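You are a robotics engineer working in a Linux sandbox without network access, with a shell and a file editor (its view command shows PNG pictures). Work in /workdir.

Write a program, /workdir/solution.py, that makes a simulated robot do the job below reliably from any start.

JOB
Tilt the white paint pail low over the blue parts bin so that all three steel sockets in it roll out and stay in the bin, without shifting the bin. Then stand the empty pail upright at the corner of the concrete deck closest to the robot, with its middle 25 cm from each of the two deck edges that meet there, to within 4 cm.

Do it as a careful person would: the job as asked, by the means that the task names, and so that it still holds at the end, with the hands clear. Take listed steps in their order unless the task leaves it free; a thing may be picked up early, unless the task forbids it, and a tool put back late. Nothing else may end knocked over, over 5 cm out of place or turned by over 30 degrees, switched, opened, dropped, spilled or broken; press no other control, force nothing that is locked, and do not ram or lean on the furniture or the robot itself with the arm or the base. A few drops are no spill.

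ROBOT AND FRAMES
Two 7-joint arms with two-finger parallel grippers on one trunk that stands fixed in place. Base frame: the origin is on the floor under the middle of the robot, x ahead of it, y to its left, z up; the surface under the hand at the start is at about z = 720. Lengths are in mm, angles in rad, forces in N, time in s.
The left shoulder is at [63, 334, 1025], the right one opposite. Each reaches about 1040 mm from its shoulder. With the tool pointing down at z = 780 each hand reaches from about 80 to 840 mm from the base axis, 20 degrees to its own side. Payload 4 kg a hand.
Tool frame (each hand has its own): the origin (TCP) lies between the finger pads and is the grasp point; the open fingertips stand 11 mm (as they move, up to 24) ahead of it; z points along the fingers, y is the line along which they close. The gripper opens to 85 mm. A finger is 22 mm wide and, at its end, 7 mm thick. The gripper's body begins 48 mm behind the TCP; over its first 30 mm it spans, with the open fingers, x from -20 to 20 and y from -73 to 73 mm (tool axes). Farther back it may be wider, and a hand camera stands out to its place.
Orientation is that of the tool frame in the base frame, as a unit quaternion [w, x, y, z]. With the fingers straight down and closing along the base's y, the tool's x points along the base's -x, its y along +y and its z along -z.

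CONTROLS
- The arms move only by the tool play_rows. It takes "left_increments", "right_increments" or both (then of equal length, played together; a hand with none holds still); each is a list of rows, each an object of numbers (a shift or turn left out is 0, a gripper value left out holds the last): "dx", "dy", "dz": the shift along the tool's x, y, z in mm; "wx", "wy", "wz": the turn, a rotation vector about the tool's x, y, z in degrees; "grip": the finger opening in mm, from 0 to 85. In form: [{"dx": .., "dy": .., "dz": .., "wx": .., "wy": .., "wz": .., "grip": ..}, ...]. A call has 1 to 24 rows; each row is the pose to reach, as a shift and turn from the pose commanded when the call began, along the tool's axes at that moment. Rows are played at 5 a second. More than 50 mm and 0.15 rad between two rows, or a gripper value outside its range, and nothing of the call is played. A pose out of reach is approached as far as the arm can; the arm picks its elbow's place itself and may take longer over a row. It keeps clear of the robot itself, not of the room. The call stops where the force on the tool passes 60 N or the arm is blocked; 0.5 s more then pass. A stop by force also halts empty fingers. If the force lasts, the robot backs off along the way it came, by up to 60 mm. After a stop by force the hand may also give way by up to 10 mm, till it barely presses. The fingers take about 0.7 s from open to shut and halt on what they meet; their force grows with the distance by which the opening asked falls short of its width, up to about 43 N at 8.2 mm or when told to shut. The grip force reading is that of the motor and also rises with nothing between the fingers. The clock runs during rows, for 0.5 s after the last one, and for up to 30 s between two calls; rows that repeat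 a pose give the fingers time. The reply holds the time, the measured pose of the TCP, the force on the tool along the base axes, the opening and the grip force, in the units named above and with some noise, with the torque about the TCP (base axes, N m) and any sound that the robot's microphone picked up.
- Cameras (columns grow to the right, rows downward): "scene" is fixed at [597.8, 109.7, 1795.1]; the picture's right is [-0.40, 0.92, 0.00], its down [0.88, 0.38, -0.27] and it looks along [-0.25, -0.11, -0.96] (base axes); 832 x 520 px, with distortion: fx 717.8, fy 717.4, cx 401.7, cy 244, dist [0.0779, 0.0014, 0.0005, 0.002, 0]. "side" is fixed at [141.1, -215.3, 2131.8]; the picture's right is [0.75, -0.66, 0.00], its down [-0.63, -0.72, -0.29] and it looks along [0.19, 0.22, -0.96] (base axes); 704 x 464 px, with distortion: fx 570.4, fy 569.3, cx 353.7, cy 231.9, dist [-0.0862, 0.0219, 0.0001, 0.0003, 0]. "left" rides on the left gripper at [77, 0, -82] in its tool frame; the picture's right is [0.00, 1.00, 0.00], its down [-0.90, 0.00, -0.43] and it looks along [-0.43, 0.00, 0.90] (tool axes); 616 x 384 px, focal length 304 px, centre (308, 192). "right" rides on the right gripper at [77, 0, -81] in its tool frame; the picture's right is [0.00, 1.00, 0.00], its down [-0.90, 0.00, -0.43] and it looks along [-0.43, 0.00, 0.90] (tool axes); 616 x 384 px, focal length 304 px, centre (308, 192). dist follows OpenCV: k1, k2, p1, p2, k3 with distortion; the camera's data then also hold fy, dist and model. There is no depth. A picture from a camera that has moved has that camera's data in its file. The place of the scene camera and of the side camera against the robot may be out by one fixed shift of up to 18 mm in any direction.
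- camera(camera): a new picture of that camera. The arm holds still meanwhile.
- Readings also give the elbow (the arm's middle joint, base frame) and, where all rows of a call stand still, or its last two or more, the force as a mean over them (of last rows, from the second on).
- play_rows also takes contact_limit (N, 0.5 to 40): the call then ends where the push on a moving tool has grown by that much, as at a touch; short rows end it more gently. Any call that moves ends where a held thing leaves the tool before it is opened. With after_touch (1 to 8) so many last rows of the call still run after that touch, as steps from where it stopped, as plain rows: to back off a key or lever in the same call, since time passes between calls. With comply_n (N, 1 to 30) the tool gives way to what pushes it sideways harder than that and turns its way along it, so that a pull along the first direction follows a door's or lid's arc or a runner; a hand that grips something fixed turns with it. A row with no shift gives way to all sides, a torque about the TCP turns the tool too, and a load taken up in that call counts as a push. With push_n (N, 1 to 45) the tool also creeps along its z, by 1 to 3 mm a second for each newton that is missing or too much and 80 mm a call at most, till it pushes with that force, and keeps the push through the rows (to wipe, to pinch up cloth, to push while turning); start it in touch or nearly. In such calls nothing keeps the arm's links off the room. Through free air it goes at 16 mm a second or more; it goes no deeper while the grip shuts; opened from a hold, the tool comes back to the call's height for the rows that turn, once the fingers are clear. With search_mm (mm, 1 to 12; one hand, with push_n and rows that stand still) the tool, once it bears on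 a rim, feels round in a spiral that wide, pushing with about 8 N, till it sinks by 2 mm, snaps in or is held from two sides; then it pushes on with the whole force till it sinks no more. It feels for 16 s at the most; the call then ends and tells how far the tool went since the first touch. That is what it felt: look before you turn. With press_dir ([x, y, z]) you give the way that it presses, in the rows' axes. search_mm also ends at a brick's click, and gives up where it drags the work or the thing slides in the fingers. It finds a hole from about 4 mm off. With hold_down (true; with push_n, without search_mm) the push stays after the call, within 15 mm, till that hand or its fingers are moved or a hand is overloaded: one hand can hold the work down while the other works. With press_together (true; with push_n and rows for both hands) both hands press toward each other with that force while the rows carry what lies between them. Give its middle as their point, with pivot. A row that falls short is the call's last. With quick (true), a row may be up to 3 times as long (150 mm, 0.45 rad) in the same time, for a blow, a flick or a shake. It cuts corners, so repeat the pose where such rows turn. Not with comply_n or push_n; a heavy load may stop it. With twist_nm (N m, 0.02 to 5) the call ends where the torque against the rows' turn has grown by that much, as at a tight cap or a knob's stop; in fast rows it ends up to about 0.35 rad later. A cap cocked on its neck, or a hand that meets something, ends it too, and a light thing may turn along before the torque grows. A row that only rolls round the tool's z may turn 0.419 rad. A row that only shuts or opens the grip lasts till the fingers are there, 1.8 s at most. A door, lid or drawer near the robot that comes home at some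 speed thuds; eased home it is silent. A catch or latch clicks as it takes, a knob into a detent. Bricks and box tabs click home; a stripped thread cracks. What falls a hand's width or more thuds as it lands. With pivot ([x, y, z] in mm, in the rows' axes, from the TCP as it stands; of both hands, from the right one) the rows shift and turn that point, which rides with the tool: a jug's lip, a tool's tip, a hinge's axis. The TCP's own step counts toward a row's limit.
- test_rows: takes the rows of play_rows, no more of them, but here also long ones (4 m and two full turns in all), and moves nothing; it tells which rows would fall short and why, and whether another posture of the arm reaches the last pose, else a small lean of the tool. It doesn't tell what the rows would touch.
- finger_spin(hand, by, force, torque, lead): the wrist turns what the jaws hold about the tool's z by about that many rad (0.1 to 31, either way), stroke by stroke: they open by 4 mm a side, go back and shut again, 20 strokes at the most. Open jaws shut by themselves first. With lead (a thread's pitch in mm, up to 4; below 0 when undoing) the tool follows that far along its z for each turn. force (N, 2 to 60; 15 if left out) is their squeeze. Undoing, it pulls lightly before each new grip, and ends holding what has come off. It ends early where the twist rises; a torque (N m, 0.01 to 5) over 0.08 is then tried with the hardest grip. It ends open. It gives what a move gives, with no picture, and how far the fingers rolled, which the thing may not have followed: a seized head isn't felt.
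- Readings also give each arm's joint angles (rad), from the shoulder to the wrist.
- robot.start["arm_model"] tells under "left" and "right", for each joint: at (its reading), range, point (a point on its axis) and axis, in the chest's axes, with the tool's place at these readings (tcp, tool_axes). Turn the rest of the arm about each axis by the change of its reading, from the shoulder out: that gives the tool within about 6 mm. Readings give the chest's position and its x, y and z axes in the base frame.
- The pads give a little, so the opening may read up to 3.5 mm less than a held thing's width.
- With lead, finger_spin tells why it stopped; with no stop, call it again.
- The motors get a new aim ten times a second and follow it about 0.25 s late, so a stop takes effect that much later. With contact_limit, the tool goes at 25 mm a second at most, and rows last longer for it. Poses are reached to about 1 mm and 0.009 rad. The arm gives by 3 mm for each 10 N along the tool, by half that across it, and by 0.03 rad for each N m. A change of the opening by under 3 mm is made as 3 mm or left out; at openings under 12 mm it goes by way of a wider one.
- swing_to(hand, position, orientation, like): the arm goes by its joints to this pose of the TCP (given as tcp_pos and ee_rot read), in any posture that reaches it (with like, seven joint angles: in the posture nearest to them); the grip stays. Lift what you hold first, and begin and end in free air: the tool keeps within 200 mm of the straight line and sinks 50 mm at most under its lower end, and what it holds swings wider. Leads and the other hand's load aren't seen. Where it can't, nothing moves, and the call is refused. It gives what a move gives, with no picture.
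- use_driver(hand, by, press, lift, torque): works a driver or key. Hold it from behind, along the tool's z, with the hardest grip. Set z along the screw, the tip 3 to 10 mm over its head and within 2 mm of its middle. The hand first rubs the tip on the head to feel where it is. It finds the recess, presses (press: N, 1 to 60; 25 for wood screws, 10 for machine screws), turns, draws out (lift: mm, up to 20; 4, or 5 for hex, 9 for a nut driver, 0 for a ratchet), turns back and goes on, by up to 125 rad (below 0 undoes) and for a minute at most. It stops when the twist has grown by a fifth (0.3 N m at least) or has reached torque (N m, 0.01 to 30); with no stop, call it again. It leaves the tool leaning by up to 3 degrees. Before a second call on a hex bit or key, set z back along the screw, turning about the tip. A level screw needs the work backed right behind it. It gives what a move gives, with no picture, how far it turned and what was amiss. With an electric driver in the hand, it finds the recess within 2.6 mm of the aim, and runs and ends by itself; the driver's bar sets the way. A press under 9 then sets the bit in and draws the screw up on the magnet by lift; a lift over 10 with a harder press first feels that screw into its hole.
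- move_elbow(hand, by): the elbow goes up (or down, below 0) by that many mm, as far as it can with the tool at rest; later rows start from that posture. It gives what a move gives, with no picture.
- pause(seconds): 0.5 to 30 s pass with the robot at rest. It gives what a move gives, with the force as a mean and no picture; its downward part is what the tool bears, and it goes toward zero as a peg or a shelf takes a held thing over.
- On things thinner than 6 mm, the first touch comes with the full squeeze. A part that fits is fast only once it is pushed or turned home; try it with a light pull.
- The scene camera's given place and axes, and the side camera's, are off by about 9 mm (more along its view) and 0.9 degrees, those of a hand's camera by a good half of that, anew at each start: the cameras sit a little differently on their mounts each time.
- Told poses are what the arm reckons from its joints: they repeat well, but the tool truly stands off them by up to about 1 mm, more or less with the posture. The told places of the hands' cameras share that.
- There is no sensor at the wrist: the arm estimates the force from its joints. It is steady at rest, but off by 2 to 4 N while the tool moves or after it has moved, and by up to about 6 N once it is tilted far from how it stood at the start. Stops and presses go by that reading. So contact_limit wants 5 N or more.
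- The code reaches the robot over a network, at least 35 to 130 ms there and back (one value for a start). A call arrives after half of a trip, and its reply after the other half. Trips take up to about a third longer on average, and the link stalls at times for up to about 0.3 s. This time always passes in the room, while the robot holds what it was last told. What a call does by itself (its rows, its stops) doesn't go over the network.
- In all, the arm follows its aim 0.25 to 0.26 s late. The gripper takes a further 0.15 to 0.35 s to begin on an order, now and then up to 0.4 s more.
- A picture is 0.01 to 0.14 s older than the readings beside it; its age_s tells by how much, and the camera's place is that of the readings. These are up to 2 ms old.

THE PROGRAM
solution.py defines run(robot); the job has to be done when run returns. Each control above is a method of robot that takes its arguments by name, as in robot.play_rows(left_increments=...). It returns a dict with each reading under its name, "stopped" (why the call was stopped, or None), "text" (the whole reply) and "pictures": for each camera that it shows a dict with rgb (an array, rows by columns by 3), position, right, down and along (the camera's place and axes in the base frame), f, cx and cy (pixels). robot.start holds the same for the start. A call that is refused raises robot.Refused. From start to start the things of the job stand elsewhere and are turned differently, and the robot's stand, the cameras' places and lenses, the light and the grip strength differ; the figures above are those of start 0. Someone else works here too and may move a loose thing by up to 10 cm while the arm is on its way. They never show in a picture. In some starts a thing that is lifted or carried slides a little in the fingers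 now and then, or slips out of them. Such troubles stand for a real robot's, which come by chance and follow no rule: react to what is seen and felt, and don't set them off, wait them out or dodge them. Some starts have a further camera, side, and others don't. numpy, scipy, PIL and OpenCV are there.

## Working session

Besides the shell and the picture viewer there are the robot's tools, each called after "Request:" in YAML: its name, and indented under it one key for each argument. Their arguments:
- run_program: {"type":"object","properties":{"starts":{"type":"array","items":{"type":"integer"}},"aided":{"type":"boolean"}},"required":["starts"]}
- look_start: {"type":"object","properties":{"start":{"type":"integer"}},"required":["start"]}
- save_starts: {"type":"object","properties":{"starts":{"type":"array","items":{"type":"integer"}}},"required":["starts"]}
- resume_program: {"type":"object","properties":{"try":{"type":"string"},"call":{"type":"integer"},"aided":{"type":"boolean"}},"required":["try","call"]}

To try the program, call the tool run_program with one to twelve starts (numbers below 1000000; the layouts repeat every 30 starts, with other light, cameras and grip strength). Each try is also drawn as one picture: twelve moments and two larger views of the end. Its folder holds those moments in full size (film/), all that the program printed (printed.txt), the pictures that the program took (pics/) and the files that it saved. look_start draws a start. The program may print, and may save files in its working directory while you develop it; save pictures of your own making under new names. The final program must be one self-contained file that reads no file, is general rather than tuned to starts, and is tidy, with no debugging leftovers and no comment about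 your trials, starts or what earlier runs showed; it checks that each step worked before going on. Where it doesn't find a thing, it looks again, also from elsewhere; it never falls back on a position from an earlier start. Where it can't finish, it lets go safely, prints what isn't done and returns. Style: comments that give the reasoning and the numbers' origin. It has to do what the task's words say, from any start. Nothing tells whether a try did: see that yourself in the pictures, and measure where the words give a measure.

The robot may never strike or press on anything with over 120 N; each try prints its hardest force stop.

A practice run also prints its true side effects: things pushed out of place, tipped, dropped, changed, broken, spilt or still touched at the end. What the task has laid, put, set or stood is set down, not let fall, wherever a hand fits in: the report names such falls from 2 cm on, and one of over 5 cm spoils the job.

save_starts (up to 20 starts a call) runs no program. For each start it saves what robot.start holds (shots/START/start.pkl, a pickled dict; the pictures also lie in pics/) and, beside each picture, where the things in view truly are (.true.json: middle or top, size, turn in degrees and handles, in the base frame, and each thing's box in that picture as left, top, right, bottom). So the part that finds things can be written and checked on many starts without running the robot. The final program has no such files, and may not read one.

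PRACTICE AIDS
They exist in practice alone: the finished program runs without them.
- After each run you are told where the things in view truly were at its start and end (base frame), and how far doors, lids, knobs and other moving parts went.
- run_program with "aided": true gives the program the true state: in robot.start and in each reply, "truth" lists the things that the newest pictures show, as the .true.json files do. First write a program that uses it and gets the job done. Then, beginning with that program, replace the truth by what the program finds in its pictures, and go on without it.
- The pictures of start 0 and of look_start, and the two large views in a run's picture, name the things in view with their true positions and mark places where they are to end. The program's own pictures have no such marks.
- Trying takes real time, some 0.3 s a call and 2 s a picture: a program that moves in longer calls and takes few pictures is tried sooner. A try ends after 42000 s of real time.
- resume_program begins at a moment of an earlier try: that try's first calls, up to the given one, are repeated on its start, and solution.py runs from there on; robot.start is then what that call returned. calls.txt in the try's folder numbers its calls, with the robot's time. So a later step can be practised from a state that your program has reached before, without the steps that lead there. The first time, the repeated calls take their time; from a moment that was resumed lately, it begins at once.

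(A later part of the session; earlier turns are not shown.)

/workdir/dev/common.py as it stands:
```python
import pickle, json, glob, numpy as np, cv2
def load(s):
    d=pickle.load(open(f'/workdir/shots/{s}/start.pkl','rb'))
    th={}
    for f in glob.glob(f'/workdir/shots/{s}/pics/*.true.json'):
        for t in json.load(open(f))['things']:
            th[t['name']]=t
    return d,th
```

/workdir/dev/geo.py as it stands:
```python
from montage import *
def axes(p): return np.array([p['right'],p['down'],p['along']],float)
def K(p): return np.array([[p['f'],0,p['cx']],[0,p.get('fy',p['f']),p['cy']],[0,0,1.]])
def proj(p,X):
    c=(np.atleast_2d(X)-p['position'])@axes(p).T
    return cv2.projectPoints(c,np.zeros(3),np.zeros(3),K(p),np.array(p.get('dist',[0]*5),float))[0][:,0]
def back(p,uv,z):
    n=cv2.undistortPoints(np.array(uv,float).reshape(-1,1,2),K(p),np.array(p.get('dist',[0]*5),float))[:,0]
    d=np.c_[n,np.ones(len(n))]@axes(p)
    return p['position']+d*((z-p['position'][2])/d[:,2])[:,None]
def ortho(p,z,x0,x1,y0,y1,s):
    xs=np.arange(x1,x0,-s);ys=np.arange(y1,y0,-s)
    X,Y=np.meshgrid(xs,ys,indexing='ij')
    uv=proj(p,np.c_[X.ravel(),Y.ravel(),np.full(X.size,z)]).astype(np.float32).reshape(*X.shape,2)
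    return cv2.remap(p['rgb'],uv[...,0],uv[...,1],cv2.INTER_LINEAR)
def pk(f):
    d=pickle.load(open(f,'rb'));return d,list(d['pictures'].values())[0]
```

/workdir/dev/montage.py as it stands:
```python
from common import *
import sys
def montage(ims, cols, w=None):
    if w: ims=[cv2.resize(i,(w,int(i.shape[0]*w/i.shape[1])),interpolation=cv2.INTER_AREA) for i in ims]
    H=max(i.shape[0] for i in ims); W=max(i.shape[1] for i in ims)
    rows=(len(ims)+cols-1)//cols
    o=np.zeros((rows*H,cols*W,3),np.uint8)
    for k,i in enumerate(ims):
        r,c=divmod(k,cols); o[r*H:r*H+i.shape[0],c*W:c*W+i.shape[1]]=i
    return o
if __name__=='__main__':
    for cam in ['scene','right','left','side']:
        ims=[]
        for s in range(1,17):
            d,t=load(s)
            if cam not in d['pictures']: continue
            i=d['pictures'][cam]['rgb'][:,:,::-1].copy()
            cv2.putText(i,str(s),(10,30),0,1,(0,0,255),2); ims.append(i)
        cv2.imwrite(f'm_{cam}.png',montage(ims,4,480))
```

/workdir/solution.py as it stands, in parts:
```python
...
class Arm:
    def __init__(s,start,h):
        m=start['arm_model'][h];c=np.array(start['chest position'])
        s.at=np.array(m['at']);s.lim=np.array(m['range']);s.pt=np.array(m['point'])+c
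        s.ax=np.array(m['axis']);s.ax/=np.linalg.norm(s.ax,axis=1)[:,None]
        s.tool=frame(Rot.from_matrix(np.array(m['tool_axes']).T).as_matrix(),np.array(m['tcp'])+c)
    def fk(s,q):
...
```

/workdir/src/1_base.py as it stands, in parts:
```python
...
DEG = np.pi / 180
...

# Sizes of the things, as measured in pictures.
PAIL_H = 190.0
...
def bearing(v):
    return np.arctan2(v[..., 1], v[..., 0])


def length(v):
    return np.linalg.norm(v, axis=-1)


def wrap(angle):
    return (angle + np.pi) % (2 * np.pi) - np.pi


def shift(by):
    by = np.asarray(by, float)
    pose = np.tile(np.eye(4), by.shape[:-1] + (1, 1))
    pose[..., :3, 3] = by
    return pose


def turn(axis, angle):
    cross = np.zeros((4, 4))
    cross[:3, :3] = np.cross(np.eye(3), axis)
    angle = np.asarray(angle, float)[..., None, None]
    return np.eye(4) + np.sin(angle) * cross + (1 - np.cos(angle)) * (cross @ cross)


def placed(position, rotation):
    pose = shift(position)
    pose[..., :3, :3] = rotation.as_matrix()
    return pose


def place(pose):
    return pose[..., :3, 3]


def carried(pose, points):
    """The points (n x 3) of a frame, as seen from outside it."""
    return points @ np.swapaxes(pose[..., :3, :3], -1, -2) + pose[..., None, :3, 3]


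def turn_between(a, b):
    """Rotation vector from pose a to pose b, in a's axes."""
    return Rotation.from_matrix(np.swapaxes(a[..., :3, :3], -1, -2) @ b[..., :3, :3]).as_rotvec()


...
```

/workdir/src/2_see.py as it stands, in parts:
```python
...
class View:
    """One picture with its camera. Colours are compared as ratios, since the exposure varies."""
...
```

```bash
cd /workdir && cat > src/3_arm.py <<'E'


# ------------------------------------------------------------------------------------------ moving

HANDS = ("left", "right")
DOWN = turn(Y, np.pi)   # fingers down; turned about z by an angle, the camera is opposite that heading
SAFE_Z = 1085.0         # a swing may sink by 50, and the fingertips still pass over an upright bail
CAMERA = shift([77, 0, -82]) @ turn(Y, -np.arctan2(0.43, 0.90))     # z is where it looks


class Trouble(Exception):
    """A step did not go as planned."""


class Arm:
    """Kinematics of one arm, for stacks of postures."""

    def __init__(self, start, hand):
        model = start["arm_model"][hand]
        chest = placed(start["chest position"], Rotation.from_matrix(np.transpose(start["chest axes"])))
        self.at = np.array(model["at"])
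        self.limits = np.array(model["range"]).T
        self.points = carried(chest, np.array(model["point"]))
        self.axes = np.array(model["axis"]) @ chest[:3, :3].T
        self.axes /= length(self.axes)[:, None]
        self.tool = chest @ placed(model["tcp"], Rotation.from_matrix(np.transpose(model["tool_axes"])))
        self.shoulder = self.points[1]

    def forward(self, postures):
        """The tool's poses, and each joint's point and axis."""
        chain, points, axes = shift(np.zeros((len(postures), 3))), [], []
        for point, axis, angle in zip(self.points, self.axes, (postures - self.at).T):
            points.append(chain[:, :3, :3] @ point + place(chain))
            axes.append(chain[:, :3, :3] @ axis)
            joint = turn(axis, angle)
            joint[:, :3, 3] = point - joint[:, :3, :3] @ point
            chain = chain @ joint
        return chain @ self.tool, np.stack(points, 1), np.stack(axes, 1)

    def follow(self, postures, goals, rounds=3, limited=True):
        """The nearest postures for these tool poses (damped least squares), and by how much they miss."""
        lever = 300     # about the hand's length: weighs turns against shifts
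        middle, half = self.limits.mean(0), np.ptp(self.limits, axis=0) / 2
        for k in range(rounds + 1):
            tool, points, axes = self.forward(postures)
            twist = (tool[:, :3, :3] @ turn_between(tool, goals)[..., None])[..., 0]
            error = np.c_[(place(goals) - place(tool)) / lever, twist]
            if k == rounds:
                return postures, length(error) * lever
            effect = np.concatenate([np.cross(axes, place(tool)[:, None] - points) / lever, axes], -1)
            jacobian = np.swapaxes(effect, 1, 2)
            inverse = effect @ np.linalg.inv(jacobian @ effect + 1e-3 * np.eye(6))
            # The spare freedom keeps the elbow up and the joints off their limits.
            out = (postures - middle) / half
            ease = -0.03 * (out * [0, 0, 2, 0, 0, 0, 0] + 4 * limited * out ** 7)[..., None]
            step = (inverse @ (error[..., None] - jacobian @ ease) + ease)[..., 0]
            postures = postures + step / np.maximum(1, np.abs(step).max(1, keepdims=True) / 0.4)
            postures = postures.clip(*self.limits) if limited else wrap(postures)

    def reach(self, goals):
        """Like follow, but from a plain elbow-up posture that points toward each goal."""
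        plain = np.array([[0, 0.4, 0, 1.6, 0, 1.1, 0]])
        ahead = bearing(place(self.forward(plain)[0]) - self.shoulder)
        postures = plain.repeat(len(goals), 0)
        postures[:, 0] = wrap(bearing(place(goals) - self.shoulder) - ahead) * self.axes[0, 2]
        postures[:, 6] = turn_between(self.forward(postures)[0], goals) @ self.tool[:3, :3].T @ self.axes[6]
        return self.follow(self.follow(postures, goals, 12, limited=False)[0].clip(*self.limits), goals)

    def slack(self, postures):
        """How far the joints are from their limits; an elbow within 0.4 of straight counts as there."""
        room = np.minimum(postures - self.limits[0], self.limits[1] - postures)
        return np.minimum(room.min(-1), postures[:, 3] - 0.4)

    def above(self, poses):
        """Where swings to and from these poses end: at a safe height, drawn in to be within reach."""
        out = (place(poses) - self.shoulder) * (1, 1, 0)
        drawn_in = out * (np.minimum(1, 560 / length(out)) - 1)[..., None]
        return shift(drawn_in + np.maximum(SAFE_Z - poses[..., 2, 3:], 0) * Z) @ poses


def steps_between(a, b, step, swivel):
    """Poses on the straight way from a to b, at most step mm and swivel rad apart."""
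    twist = turn_between(a, b)
    count = int(max(length(place(b) - place(a)) / step, length(twist) / swivel)) + 1
    share = np.arange(1, count + 1)[:, None] / count
    return list(placed(place(a) + share * (place(b) - place(a)),
                       Rotation.from_matrix(a[:3, :3]) * Rotation.from_rotvec(share * twist)))


class Hands:
    """The robot's controls in terms of poses. A move that fails raises Trouble."""

    def __init__(self, robot):
        self.robot = robot
        self.readings = robot.start
        self.arms = {hand: Arm(robot.start, hand) for hand in HANDS}
        self.fixed_cameras = [name for name in robot.start["pictures"] if name not in HANDS]

    def view(self, camera):
        return View(self.robot.camera(camera=camera)["pictures"][camera])

    def pose(self, hand):
        return placed(self.readings[f"{hand}_tcp_pos"],
                      Rotation.from_quat(np.roll(self.readings[f"{hand}_ee_rot"], -1)))

    def width(self, hand):
        return self.readings[f"{hand}_gripper_width"]

    def rows(self, hand, poses):
        # Counted from the measured pose, so that each call makes up for the sag left by the last.
        here, poses = self.pose(hand), np.array(poses)
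        numbers = np.c_[place(np.linalg.inv(here) @ poses), turn_between(here, poses) / DEG]
        return [dict(zip(("dx", "dy", "dz", "wx", "wy", "wz"), row)) for row in numbers.tolist()]

    def check(self, hand, goal):
        if self.readings["stopped"]:
            raise Trouble(self.readings["stopped"])
        here = self.pose(hand)
        if length(place(here) - place(goal)) > 10 or length(turn_between(here, goal)) > 4 * DEG:
            raise Trouble(f"the {hand} hand fell short of its aim")

    def play(self, hand, poses, **options):
        for k in range(0, len(poses), 24):
            batch = poses[k:k + 24]
            self.readings = self.robot.play_rows(**{f"{hand}_increments": self.rows(hand, batch)}, **options)
            self.check(hand, batch[-1])

    def line(self, hand, goal, step=40, **options):
        self.play(hand, steps_between(self.pose(hand), goal, step, 6 * DEG), **options)

    def grip(self, hand, opening):
        self.readings = self.robot.play_rows(**{f"{hand}_increments": [{"grip": opening}] * 3})

    def travel(self, hand, goal, posture):
        """Take the empty hand to the goal, over everything on the deck."""
        arm, here = self.arms[hand], self.pose(hand)
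        if here[2, 3] < SAFE_Z - 10:
            self.line(hand, arm.above(here))
        over = arm.above(goal)
        self.readings = self.robot.swing_to(
            hand=hand, position=place(over).tolist(), like=posture.tolist(),
            orientation=np.roll(Rotation.from_matrix(over[:3, :3]).as_quat(), 1).tolist())
        self.check(hand, over)
        if not np.allclose(over, goal):
            self.line(hand, goal)

    def park(self, hand):
        """Out of the other arm's way, at the hand's own side, with its camera looking in over the deck."""
        arm = self.arms[hand]
        outward = np.sign(arm.shoulder[1])
        goal = shift([270, 680 * outward, 1180]) @ turn(Z, -75 * DEG * outward) @ turn(Y, -10 * DEG) @ DOWN
        if length(place(self.pose(hand)) - place(goal)) > 20:
            self.travel(hand, goal, arm.reach(goal[None])[0][0])

    def take_over(self, hand):
        self.park(HANDS[1 - HANDS.index(hand)])

    def look_down(self, spot, height, attempt=0):
        """A picture from right over the spot; each further attempt takes it another way round."""
        # Tipped by 6 degrees, so that the spot lies above the fingers in the picture.
        turns = turn(Z, np.arange(0, 360, 20) * DEG) @ turn(Y, -6 * DEG) @ DOWN
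        goals = shift([*spot, height]) @ turns @ np.linalg.inv(CAMERA)
        choices = []
        for hand, arm in self.arms.items():
            goals_in_reach = arm.above(goals)
            postures, miss = arm.reach(goals_in_reach)
            ease = (np.minimum(arm.slack(postures), 0.5) - miss - length(place(goals_in_reach - goals)) / 50
                    - length(place(goals) - arm.shoulder) / 1000 - length(place(goals - self.pose(hand))) / 5000)
            choices += zip(ease, [hand] * len(goals), goals_in_reach, postures)
        _, hand, goal, posture = sorted(choices, key=lambda choice: -choice[0])[3 * attempt]
        self.take_over(hand)
        self.travel(hand, goal, posture)
        return self.view(hand)
E
cat > dev/e4.py <<'E'


def run(robot):
    import pickle
    T={t['name']:t for t in robot.start['truth']}
    pics={}
    class Spy:
        start=robot.start;Refused=robot.Refused
        def __getattr__(s,n): return getattr(robot,n)
        def camera(s,camera):
            r=robot.camera(camera=camera);pics[len(pics)]=(camera,r['pictures'][camera]);return r
    h=Hands(Spy())
    for hand in HANDS:h.park(hand)
    for c in ('scene','left','right'):h.view(c)
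    h.look_down(np.array(T['paint pail']['centre'][:2])+np.random.uniform(-15,15,2),1195)
    print(h.readings['time'],h.readings['left_joint angles'],h.readings['right_joint angles'])
    h.look_down(np.array(T['parts bin']['centre'][:2])+np.random.uniform(-15,15,2),1195)
    print(h.readings['time'],h.readings['left_joint angles'],h.readings['right_joint angles'])
    pickle.dump((pics,T),open('survey.pkl','wb'))
E
cat src/1_base.py src/2_see.py src/3_arm.py dev/e4.py > solution.py
cd dev && cat > t_arm.py <<'E'
from common import *
import time
exec(''.join(open(f'../src/{n}.py').read() for n in ('1_base','2_see','3_arm')))
d,t=load(0)
for h in HANDS:
    arm=Arm(d,h);o=np.sign(arm.shoulder[1])
    goal = shift([270, 680 * o, 1180]) @ turn(Z, -75 * DEG * o) @ turn(Y, -10 * DEG) @ DOWN
    print(arm.reach(goal[None]),np.round(goal@CAMERA,2))
    g=shift([430,-80,900])@turn(Z,np.arange(0,360,30)*DEG)@DOWN
    q,m=arm.reach(g);print(np.round(np.c_[q,m,arm.slack(q)],2))
print(np.round(shift([430,-80,1195])@turn(Y,-6*DEG)@DOWN@np.linalg.inv(CAMERA),2))
E
python3 t_arm.py
```

```text
(array([[-1.12432319,  0.33717648, -0.00690981,  1.03183575, -0.11826655,
         1.90258515, -0.74648793]]), array([0.03639591])) [[-2.10000e-01  9.70000e-01  1.50000e-01  2.46690e+02]
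 [ 7.90000e-01  2.60000e-01 -5.60000e-01  7.67000e+02]
 [-5.80000e-01  0.00000e+00 -8.10000e-01  1.24738e+03]
 [ 0.00000e+00  0.00000e+00  0.00000e+00  1.00000e+00]]
[[ 0.83  0.7  -0.01  1.33  0.    1.12  2.3   0.01  0.75]
 [ 0.84  0.7   0.    1.33 -0.    1.12  1.79  0.    0.93]
 [ 0.84  0.7   0.01  1.33 -0.    1.12  1.26  0.    0.93]
 [ 0.84  0.7   0.01  1.33 -0.    1.12  0.74  0.    0.93]
 [ 0.84  0.7   0.01  1.33 -0.    1.12  0.22  0.    0.93]
 [ 0.84  0.7   0.01  1.33 -0.    1.12 -0.31  0.    0.93]
 [ 0.84  0.7   0.01  1.33 -0.    1.12 -0.83  0.    0.93]
 [ 0.84  0.7   0.01  1.33 -0.01  1.12 -1.35  0.    0.93]
 [ 0.84  0.7   0.01  1.33 -0.01  1.12 -1.88  0.    0.93]
 [ 0.85  0.7   0.02  1.33 -0.02  1.12 -2.39  0.01  0.66]
 [ 0.87  0.69  0.07  1.33 -0.05  1.12 -2.89  0.08  0.16]
 [ 0.81  0.7  -0.05  1.33  0.03  1.12  2.81  0.05  0.25]]
(array([[-1.12245806,  0.33768459, -0.00502715,  1.03142712, -0.11901407,
         1.90255437, -0.74608442]]), array([0.03640331])) [[-2.10000e-01 -9.70000e-01  1.50000e-01  2.46690e+02]
 [-7.90000e-01  2.60000e-01  5.60000e-01 -7.67000e+02]
 [-5.80000e-01  0.00000e+00 -8.10000e-01  1.24738e+03]
 [ 0.00000e+00  0.00000e+00  0.00000e+00  1.00000e+00]]
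[[ 0.57  0.48 -0.03  1.73  0.02  0.93  2.54  0.02  0.52]
 [ 0.52  0.49 -0.1   1.73  0.06  0.93  3.02  0.12  0.03]
 [ 0.62  0.48  0.04  1.73 -0.02  0.93 -2.67  0.03  0.39]
 [ 0.6   0.48  0.01  1.73 -0.    0.93 -2.16  0.01  0.8 ]
 [ 0.59  0.48  0.    1.73 -0.    0.93 -1.64  0.    0.8 ]
 [ 0.59  0.48 -0.    1.73  0.    0.93 -1.11  0.    0.8 ]
 [ 0.59  0.48 -0.    1.73  0.    0.93 -0.59  0.    0.8 ]
 [ 0.59  0.48 -0.    1.73  0.    0.93 -0.07  0.    0.8 ]
 [ 0.59  0.48 -0.    1.73  0.    0.93  0.46  0.    0.8 ]
 [ 0.59  0.48 -0.    1.73  0.    0.93  0.98  0.    0.8 ]
 [ 0.59  0.48 -0.    1.73  0.    0.93  1.5   0.    0.8 ]
 [ 0.59  0.48 -0.01  1.73  0.    0.93  2.02  0.    0.8 ]]
[[-9.40000e-01  0.00000e+00 -3.30000e-01  4.75140e+02]
 [ 0.00000e+00  1.00000e+00  0.00000e+00 -8.00000e+01]
 [ 3.30000e-01  0.00000e+00 -9.40000e-01  1.09197e+03]
 [ 0.00000e+00  0.00000e+00  0.00000e+00  1.00000e+00]]
```

Request:
run_program:
  starts: [0,1,2,3,4,5,6,7,8,9,10,11]
  aided: true

```text
start 0: the program ran to its end; ended at 35 s after 10 calls; force stops 0; side effects: none; picture: runs/007_start0/film.png
truly, at the start (base frame, mm): paint pail middle [430.0, -80.0, 815.0], turned -90.0 degrees; parts bin middle [506.0, 179.0, 782.0], turned -78.0 degrees; 14 mm socket middle [430.0, -110.0, 740.0], turned -90.0 degrees; 17 mm socket middle [405.0, -80.0, 740.0], turned -90.0 degrees; 19 mm socket middle [455.0, -80.0, 740.0], turned -90.0 degrees; deck end top [410.0, -230.0, 720.0], turned -90.0 degrees; pail handle middle [474.0, -30.0, 907.0], turned to -0.0 degrees (shut 0.0, open 160.0)
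truly, at the end (base frame, mm): paint pail middle [430.0, -80.0, 815.0], turned -90.0 degrees; parts bin middle [506.0, 179.0, 782.0], turned -78.0 degrees; 14 mm socket middle [430.0, -110.0, 740.0], turned -90.0 degrees; 17 mm socket middle [405.0, -80.0, 740.0], turned -90.0 degrees; 19 mm socket middle [455.0, -80.0, 740.0], turned -90.0 degrees; deck end top [410.0, -230.0, 720.0], turned -90.0 degrees; pail handle middle [474.0, -30.0, 907.0], turned to -0.0 degrees (shut 0.0, open 160.0)
truly, parts that move: pail handle turns from 0 (shut) to 160 (open) degrees: -0 at the start, -0 to -0 on the way, -0 at the end
26.0 [-1.098, 0.337, 0.037, 1.031, -0.131, 1.906, -0.735] [0.229, -0.019, -0.262, 1.787, -0.082, 1.037, 0.236]
34.8 [0.161, 0.049, -0.166, 1.719, 0.002, 1.035, 0.026] [-1.108, 0.337, 0.023, 1.033, -0.129, 1.902, -0.738]

start 1: the program ran to its end; ended at 36 s after 10 calls; force stops 0; side effects: none; picture: runs/007_start1/film.png
truly, at the start (base frame, mm): paint pail middle [430.0, -80.0, 815.0], turned -90.0 degrees; parts bin middle [311.0, 159.0, 782.0], turned 18.0 degrees; 14 mm socket middle [430.0, -110.0, 740.0], turned -90.0 degrees; 17 mm socket middle [405.0, -80.0, 740.0], turned -90.0 degrees; 19 mm socket middle [455.0, -80.0, 740.0], turned -90.0 degrees; deck end top [410.0, -230.0, 720.0], turned -90.0 degrees; pail handle middle [474.0, -30.0, 907.0], turned to -0.0 degrees (shut 0.0, open 160.0)
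truly, at the end (base frame, mm): paint pail middle [430.0, -80.0, 815.0], turned -90.0 degrees; parts bin middle [311.0, 159.0, 782.0], turned 18.0 degrees; 14 mm socket middle [430.0, -110.0, 740.0], turned -90.0 degrees; 17 mm socket middle [405.0, -80.0, 740.0], turned -90.0 degrees; 19 mm socket middle [455.0, -80.0, 740.0], turned -90.0 degrees; deck end top [410.0, -230.0, 720.0], turned -90.0 degrees; pail handle middle [474.0, -30.0, 907.0], turned to -0.0 degrees (shut 0.0, open 160.0)
truly, parts that move: pail handle turns from 0 (shut) to 160 (open) degrees: -0 at the start, -0 to -0 on the way, -0 at the end
25.6 [-1.121, 0.337, 0.0, 1.031, -0.122, 1.902, -0.742] [0.262, 0.002, -0.241, 1.766, -0.073, 1.04, 0.223]
35.6 [0.307, -0.293, 0.045, 2.005, -0.239, 1.192, 0.852] [-1.107, 0.337, 0.023, 1.033, -0.127, 1.902, -0.738]

start 2: the program ran to its end; ended at 35 s after 10 calls; force stops 0; side effects: none; picture: runs/007_start2/film.png
truly, at the start (base frame, mm): paint pail middle [430.0, -80.0, 815.0], turned -90.0 degrees; parts bin middle [688.0, 204.0, 782.0], turned -56.0 degrees; 14 mm socket middle [430.0, -110.0, 740.0], turned -90.0 degrees; 17 mm socket middle [405.0, -80.0, 740.0], turned -90.0 degrees; 19 mm socket middle [455.0, -80.0, 740.0], turned -90.0 degrees; deck end top [410.0, -230.0, 720.0], turned -90.0 degrees; pail handle middle [474.0, -30.0, 907.0], turned to -0.0 degrees (shut 0.0, open 160.0)
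truly, at the end (base frame, mm): paint pail middle [430.0, -80.0, 815.0], turned -90.0 degrees; parts bin middle [688.0, 204.0, 782.0], turned -56.0 degrees; 14 mm socket middle [430.0, -110.0, 740.0], turned -90.0 degrees; 17 mm socket middle [405.0, -80.0, 740.0], turned -90.0 degrees; 19 mm socket middle [455.0, -80.0, 740.0], turned -90.0 degrees; deck end top [410.0, -230.0, 720.0], turned -90.0 degrees; pail handle middle [474.0, -30.0, 907.0], turned to -0.0 degrees (shut 0.0, open 160.0)
truly, parts that move: pail handle turns from 0 (shut) to 160 (open) degrees: -0 at the start, -0 to -0 on the way, -0 at the end
26.0 [-1.124, 0.335, -0.005, 1.037, -0.12, 1.897, -0.744] [0.297, -0.024, -0.291, 1.791, -0.049, 1.035, 0.129]
34.4 [0.159, 0.354, -0.031, 1.33, -0.044, 1.124, 0.173] [-1.108, 0.335, 0.023, 1.035, -0.129, 1.901, -0.74]

start 3: the program ran to its end; ended at 34 s after 10 calls; force stops 0; side effects: none; picture: runs/007_start3/film.png
truly, at the start (base frame, mm): paint pail middle [480.0, -80.0, 815.0], turned -90.0 degrees; parts bin middle [456.0, 364.0, 782.0], turned -43.0 degrees; 14 mm socket middle [480.0, -110.0, 740.0], turned -90.0 degrees; 17 mm socket middle [455.0, -80.0, 740.0], turned -90.0 degrees; 19 mm socket middle [505.0, -80.0, 740.0], turned -90.0 degrees; deck end top [460.0, -230.0, 720.0], turned -90.0 degrees; pail handle middle [524.0, -30.0, 907.0], turned to -0.0 degrees (shut 0.0, open 160.0)
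truly, at the end (base frame, mm): paint pail middle [480.0, -80.0, 815.0], turned -90.0 degrees; parts bin middle [456.0, 364.0, 782.0], turned -43.0 degrees; 14 mm socket middle [480.0, -110.0, 740.0], turned -90.0 degrees; 17 mm socket middle [455.0, -80.0, 740.0], turned -90.0 degrees; 19 mm socket middle [505.0, -80.0, 740.0], turned -90.0 degrees; deck end top [460.0, -230.0, 720.0], turned -90.0 degrees
truly, parts that move: pail handle turns from 0 (shut) to 160 (open) degrees: -0 at the start, -0 to -0 on the way, -0 at the end
25.6 [-1.101, 0.337, 0.033, 1.033, -0.133, 1.902, -0.733] [0.382, 0.11, -0.086, 1.649, -0.075, 1.051, 0.26]
33.9 [-0.213, -0.12, -0.044, 1.881, -0.073, 1.044, 0.195] [-1.112, 0.337, 0.017, 1.033, -0.127, 1.902, -0.74]

start 4: the program ran to its end; ended at 35 s after 10 calls; force stops 0; side effects: none; picture: runs/007_start4/film.png
truly, at the start (base frame, mm): paint pail middle [430.0, -130.0, 815.0], turned -90.0 degrees; parts bin middle [434.0, 303.0, 782.0], turned 145.0 degrees; 14 mm socket middle [430.0, -160.0, 740.0], turned -90.0 degrees; 17 mm socket middle [405.0, -130.0, 740.0], turned -90.0 degrees; 19 mm socket middle [455.0, -130.0, 740.0], turned -90.0 degrees; deck end top [410.0, -280.0, 720.0], turned -90.0 degrees; pail handle middle [474.0, -80.0, 907.0], turned to -0.0 degrees (shut 0.0, open 160.0)
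truly, at the end (base frame, mm): paint pail middle [430.0, -130.0, 815.0], turned -90.0 degrees; parts bin middle [434.0, 303.0, 782.0], turned 145.0 degrees; 14 mm socket middle [430.0, -160.0, 740.0], turned -90.0 degrees; 17 mm socket middle [405.0, -130.0, 740.0], turned -90.0 degrees; 19 mm socket middle [455.0, -130.0, 740.0], turned -90.0 degrees; deck end top [410.0, -280.0, 720.0], turned -90.0 degrees
truly, parts that move: pail handle turns from 0 (shut) to 160 (open) degrees: -0 at the start, -0 to -0 on the way, -0 at the end
25.4 [-1.105, 0.337, 0.026, 1.033, -0.131, 1.902, -0.733] [0.367, -0.089, -0.063, 1.852, -0.11, 1.052, 0.311]
34.7 [-0.129, -0.178, 0.003, 1.927, -0.175, 1.093, 0.541] [-1.126, 0.335, -0.005, 1.035, -0.124, 1.899, -0.745]

start 5: the program ran to its end; ended at 34 s after 10 calls; force stops 0; side effects: none; picture: runs/007_start5/film.png
truly, at the start (base frame, mm): paint pail middle [430.0, -30.0, 815.0], turned -90.0 degrees; parts bin middle [462.0, 497.0, 782.0], turned 116.0 degrees; 14 mm socket middle [430.0, -60.0, 740.0], turned -90.0 degrees; 17 mm socket middle [405.0, -30.0, 740.0], turned -90.0 degrees; 19 mm socket middle [455.0, -30.0, 740.0], turned -90.0 degrees; deck end top [410.0, -180.0, 720.0], turned -90.0 degrees; pail handle middle [474.0, 20.0, 907.0], turned to -0.0 degrees (shut 0.0, open 160.0)
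truly, at the end (base frame, mm): paint pail middle [430.0, -30.0, 815.0], turned -90.0 degrees; parts bin middle [462.0, 497.0, 782.0], turned 116.0 degrees; 14 mm socket middle [430.0, -60.0, 740.0], turned -90.0 degrees; 17 mm socket middle [405.0, -30.0, 740.0], turned -90.0 degrees; 19 mm socket middle [455.0, -30.0, 740.0], turned -90.0 degrees; deck end top [410.0, -180.0, 720.0], turned -90.0 degrees
truly, parts that move: pail handle turns from 0 (shut) to 160 (open) degrees: -0 at the start, -0 to -0 on the way, -0 at the end
25.3 [-1.127, 0.337, -0.017, 1.031, -0.112, 1.902, -0.75] [0.574, 0.066, -0.115, 1.703, 0.005, 1.028, 0.009]
33.9 [-0.525, -0.042, -0.129, 1.808, -0.021, 1.033, 0.058] [-1.112, 0.337, 0.012, 1.033, -0.122, 1.902, -0.738]

start 6: the program ran to its end; ended at 36 s after 10 calls; force stops 0; side effects: none; picture: runs/007_start6/film.png
truly, at the start (base frame, mm): paint pail middle [480.0, -80.0, 815.0], turned -90.0 degrees; parts bin middle [358.0, 358.0, 782.0], turned 55.0 degrees; 14 mm socket middle [480.0, -110.0, 740.0], turned -90.0 degrees; 17 mm socket middle [455.0, -80.0, 740.0], turned -90.0 degrees; 19 mm socket middle [505.0, -80.0, 740.0], turned -90.0 degrees; deck end top [460.0, -230.0, 720.0], turned -90.0 degrees; pail handle middle [524.0, -30.0, 907.0], turned to -0.0 degrees (shut 0.0, open 160.0)
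truly, at the end (base frame, mm): paint pail middle [480.0, -80.0, 815.0], turned -90.0 degrees; parts bin middle [358.0, 358.0, 782.0], turned 55.0 degrees; 14 mm socket middle [480.0, -110.0, 740.0], turned -90.0 degrees; 17 mm socket middle [455.0, -80.0, 740.0], turned -90.0 degrees; 19 mm socket middle [505.0, -80.0, 740.0], turned -90.0 degrees; deck end top [460.0, -230.0, 720.0], turned -90.0 degrees
truly, parts that move: pail handle turns from 0 (shut) to 160 (open) degrees: -0 at the start, -0 to -0 on the way, -0 at the end
25.7 [-1.107, 0.337, 0.023, 1.033, -0.129, 1.904, -0.735] [0.342, 0.058, -0.106, 1.71, -0.091, 1.044, 0.284]
36.0 [-0.356, -0.337, 0.08, 2.032, -0.229, 1.213, 0.84] [-1.107, 0.337, 0.019, 1.031, -0.122, 1.904, -0.742]

start 7: the program ran to its end; ended at 37 s after 10 calls; force stops 0; side effects: none; picture: runs/007_start7/film.png
truly, at the start (base frame, mm): paint pail middle [430.0, -80.0, 815.0], turned -90.0 degrees; parts bin middle [341.0, 361.0, 782.0], turned -105.0 degrees; 14 mm socket middle [430.0, -110.0, 740.0], turned -90.0 degrees; 17 mm socket middle [405.0, -80.0, 740.0], turned -90.0 degrees; 19 mm socket middle [455.0, -80.0, 740.0], turned -90.0 degrees; deck end top [410.0, -230.0, 720.0], turned -90.0 degrees; pail handle middle [474.0, -30.0, 907.0], turned to -0.0 degrees (shut 0.0, open 160.0)
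truly, at the end (base frame, mm): paint pail middle [430.0, -80.0, 815.0], turned -90.0 degrees; parts bin middle [341.0, 361.0, 782.0], turned -105.0 degrees; 14 mm socket middle [430.0, -110.0, 740.0], turned -90.0 degrees; 17 mm socket middle [405.0, -80.0, 740.0], turned -90.0 degrees; 19 mm socket middle [455.0, -80.0, 740.0], turned -90.0 degrees; deck end top [410.0, -230.0, 720.0], turned -90.0 degrees
truly, parts that move: pail handle turns from 0 (shut) to 160 (open) degrees: -0 at the start, -0 to -0 on the way, -0 at the end
25.3 [-1.136, 0.337, -0.024, 1.033, -0.115, 1.901, -0.747] [0.499, -0.07, -0.024, 1.836, -0.063, 1.037, 0.194]
37.3 [-0.55, -0.253, 0.075, 1.976, -0.318, 1.346, 1.381] [-1.105, 0.339, 0.028, 1.031, -0.131, 1.906, -0.735]

start 8: the program ran to its end; ended at 35 s after 10 calls; force stops 0; side effects: none; picture: runs/007_start8/film.png
truly, at the start (base frame, mm): paint pail middle [430.0, -30.0, 815.0], turned -90.0 degrees; parts bin middle [554.0, 388.0, 782.0], turned -6.0 degrees; 14 mm socket middle [430.0, -60.0, 740.0], turned -90.0 degrees; 17 mm socket middle [405.0, -30.0, 740.0], turned -90.0 degrees; 19 mm socket middle [455.0, -30.0, 740.0], turned -90.0 degrees; deck end top [410.0, -180.0, 720.0], turned -90.0 degrees; pail handle middle [474.0, 20.0, 907.0], turned to -0.0 degrees (shut 0.0, open 160.0)
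truly, at the end (base frame, mm): paint pail middle [430.0, -30.0, 815.0], turned -90.0 degrees; parts bin middle [554.0, 388.0, 782.0], turned -6.0 degrees; 14 mm socket middle [430.0, -60.0, 740.0], turned -90.0 degrees; 17 mm socket middle [405.0, -30.0, 740.0], turned -90.0 degrees; 19 mm socket middle [455.0, -30.0, 740.0], turned -90.0 degrees; deck end top [410.0, -180.0, 720.0], turned -90.0 degrees; pail handle middle [474.0, 20.0, 907.0], turned to -0.0 degrees (shut 0.0, open 160.0)
truly, parts that move: pail handle turns from 0 (shut) to 160 (open) degrees: -0 at the start, -0 to -0 on the way, -0 at the end
25.8 [-1.112, 0.339, 0.017, 1.031, -0.127, 1.904, -0.738] [0.524, 0.068, -0.129, 1.7, -0.009, 1.031, 0.047]
34.5 [-0.204, 0.119, -0.058, 1.641, -0.045, 1.042, 0.161] [-1.103, 0.337, 0.031, 1.033, -0.133, 1.904, -0.737]

start 9: the program ran to its end; ended at 36 s after 10 calls; force stops 0; side effects: none; picture: runs/007_start9/film.png
truly, at the start (base frame, mm): paint pail middle [430.0, -80.0, 815.0], turned -90.0 degrees; parts bin middle [464.0, 426.0, 782.0], turned -46.0 degrees; 14 mm socket middle [430.0, -110.0, 740.0], turned -90.0 degrees; 17 mm socket middle [405.0, -80.0, 740.0], turned -90.0 degrees; 19 mm socket middle [455.0, -80.0, 740.0], turned -90.0 degrees; deck end top [410.0, -230.0, 720.0], turned -90.0 degrees; pail handle middle [474.0, -30.0, 907.0], turned to -0.0 degrees (shut 0.0, open 160.0)
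truly, at the end (base frame, mm): paint pail middle [430.0, -80.0, 815.0], turned -90.0 degrees; parts bin middle [464.0, 426.0, 782.0], turned -46.0 degrees; 14 mm socket middle [430.0, -110.0, 740.0], turned -90.0 degrees; 17 mm socket middle [405.0, -80.0, 740.0], turned -90.0 degrees; 19 mm socket middle [455.0, -80.0, 740.0], turned -90.0 degrees; deck end top [410.0, -230.0, 720.0], turned -90.0 degrees
truly, parts that move: pail handle turns from 0 (shut) to 160 (open) degrees: -0 at the start, -0 to -0 on the way, -0 at the end
26.3 [-1.114, 0.335, 0.014, 1.035, -0.127, 1.902, -0.737] [0.337, 0.012, -0.211, 1.756, -0.056, 1.035, 0.168]
35.3 [-0.407, -0.11, -0.014, 1.871, -0.147, 1.072, 0.443] [-1.121, 0.337, 0.002, 1.031, -0.124, 1.902, -0.742]

start 10: the program ran to its end; ended at 34 s after 10 calls; force stops 0; side effects: none; picture: runs/007_start10/film.png
truly, at the start (base frame, mm): paint pail middle [430.0, -80.0, 815.0], turned -90.0 degrees; parts bin middle [658.0, 171.0, 782.0], turned 149.0 degrees; 14 mm socket middle [430.0, -110.0, 740.0], turned -90.0 degrees; 17 mm socket middle [405.0, -80.0, 740.0], turned -90.0 degrees; 19 mm socket middle [455.0, -80.0, 740.0], turned -90.0 degrees; deck end top [410.0, -230.0, 720.0], turned -90.0 degrees; pail handle middle [474.0, -30.0, 907.0], turned to -0.0 degrees (shut 0.0, open 160.0)
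truly, at the end (base frame, mm): paint pail middle [430.0, -80.0, 815.0], turned -90.0 degrees; parts bin middle [658.0, 171.0, 782.0], turned 149.0 degrees; 14 mm socket middle [430.0, -110.0, 740.0], turned -90.0 degrees; 17 mm socket middle [405.0, -80.0, 740.0], turned -90.0 degrees; 19 mm socket middle [455.0, -80.0, 740.0], turned -90.0 degrees; deck end top [410.0, -230.0, 720.0], turned -90.0 degrees; pail handle middle [474.0, -30.0, 907.0], turned to -0.0 degrees (shut 0.0, open 160.0)
truly, parts that move: pail handle turns from 0 (shut) to 160 (open) degrees: -0 at the start, -0 to -0 on the way, -0 at the end
26.0 [-1.108, 0.337, 0.021, 1.033, -0.127, 1.902, -0.738] [0.213, -0.024, -0.309, 1.794, -0.079, 1.033, 0.201]
34.3 [0.18, 0.353, -0.024, 1.335, -0.045, 1.112, 0.161] [-1.11, 0.333, 0.014, 1.037, -0.122, 1.899, -0.74]

start 11: the program ran to its end; ended at 35 s after 10 calls; force stops 0; side effects: none; picture: runs/007_start11/film.png
truly, at the start (base frame, mm): paint pail middle [430.0, -30.0, 815.0], turned -90.0 degrees; parts bin middle [404.0, 450.0, 782.0], turned 126.0 degrees; 14 mm socket middle [430.0, -60.0, 740.0], turned -90.0 degrees; 17 mm socket middle [405.0, -30.0, 740.0], turned -90.0 degrees; 19 mm socket middle [455.0, -30.0, 740.0], turned -90.0 degrees; deck end top [410.0, -180.0, 720.0], turned -90.0 degrees; pail handle middle [474.0, 20.0, 907.0], turned to -0.0 degrees (shut 0.0, open 160.0)
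truly, at the end (base frame, mm): paint pail middle [430.0, -30.0, 815.0], turned -90.0 degrees; parts bin middle [404.0, 450.0, 782.0], turned 126.0 degrees; 14 mm socket middle [430.0, -60.0, 740.0], turned -90.0 degrees; 17 mm socket middle [405.0, -30.0, 740.0], turned -90.0 degrees; 19 mm socket middle [455.0, -30.0, 740.0], turned -90.0 degrees; deck end top [410.0, -180.0, 720.0], turned -90.0 degrees
truly, parts that move: pail handle turns from 0 (shut) to 160 (open) degrees: -0 at the start, -0 to -0 on the way, -0 at the end
26.2 [-1.096, 0.337, 0.038, 1.033, -0.133, 1.906, -0.73] [0.583, 0.058, -0.045, 1.71, -0.024, 1.037, 0.079]
34.6 [-0.414, -0.246, 0.003, 1.976, -0.026, 1.072, 0.075] [-1.115, 0.335, 0.005, 1.033, -0.12, 1.901, -0.74]
```

```bash
cd /workdir/dev && python3 -c "
from geo import *
for name,idx in (('m',2),('m2',3)):
    ims=[]
    for s in range(12):
        pics,T=pickle.load(open(f'../runs/007_start{s}/survey.pkl','rb'))
        i=pics[idx if not(name=='m' and s==11) else 1][1]['rgb'][:,:,::-1].copy();ims.append(i)
    cv2.imwrite(name+'.png',montage(ims,3))"
```

```text
(no output)
```

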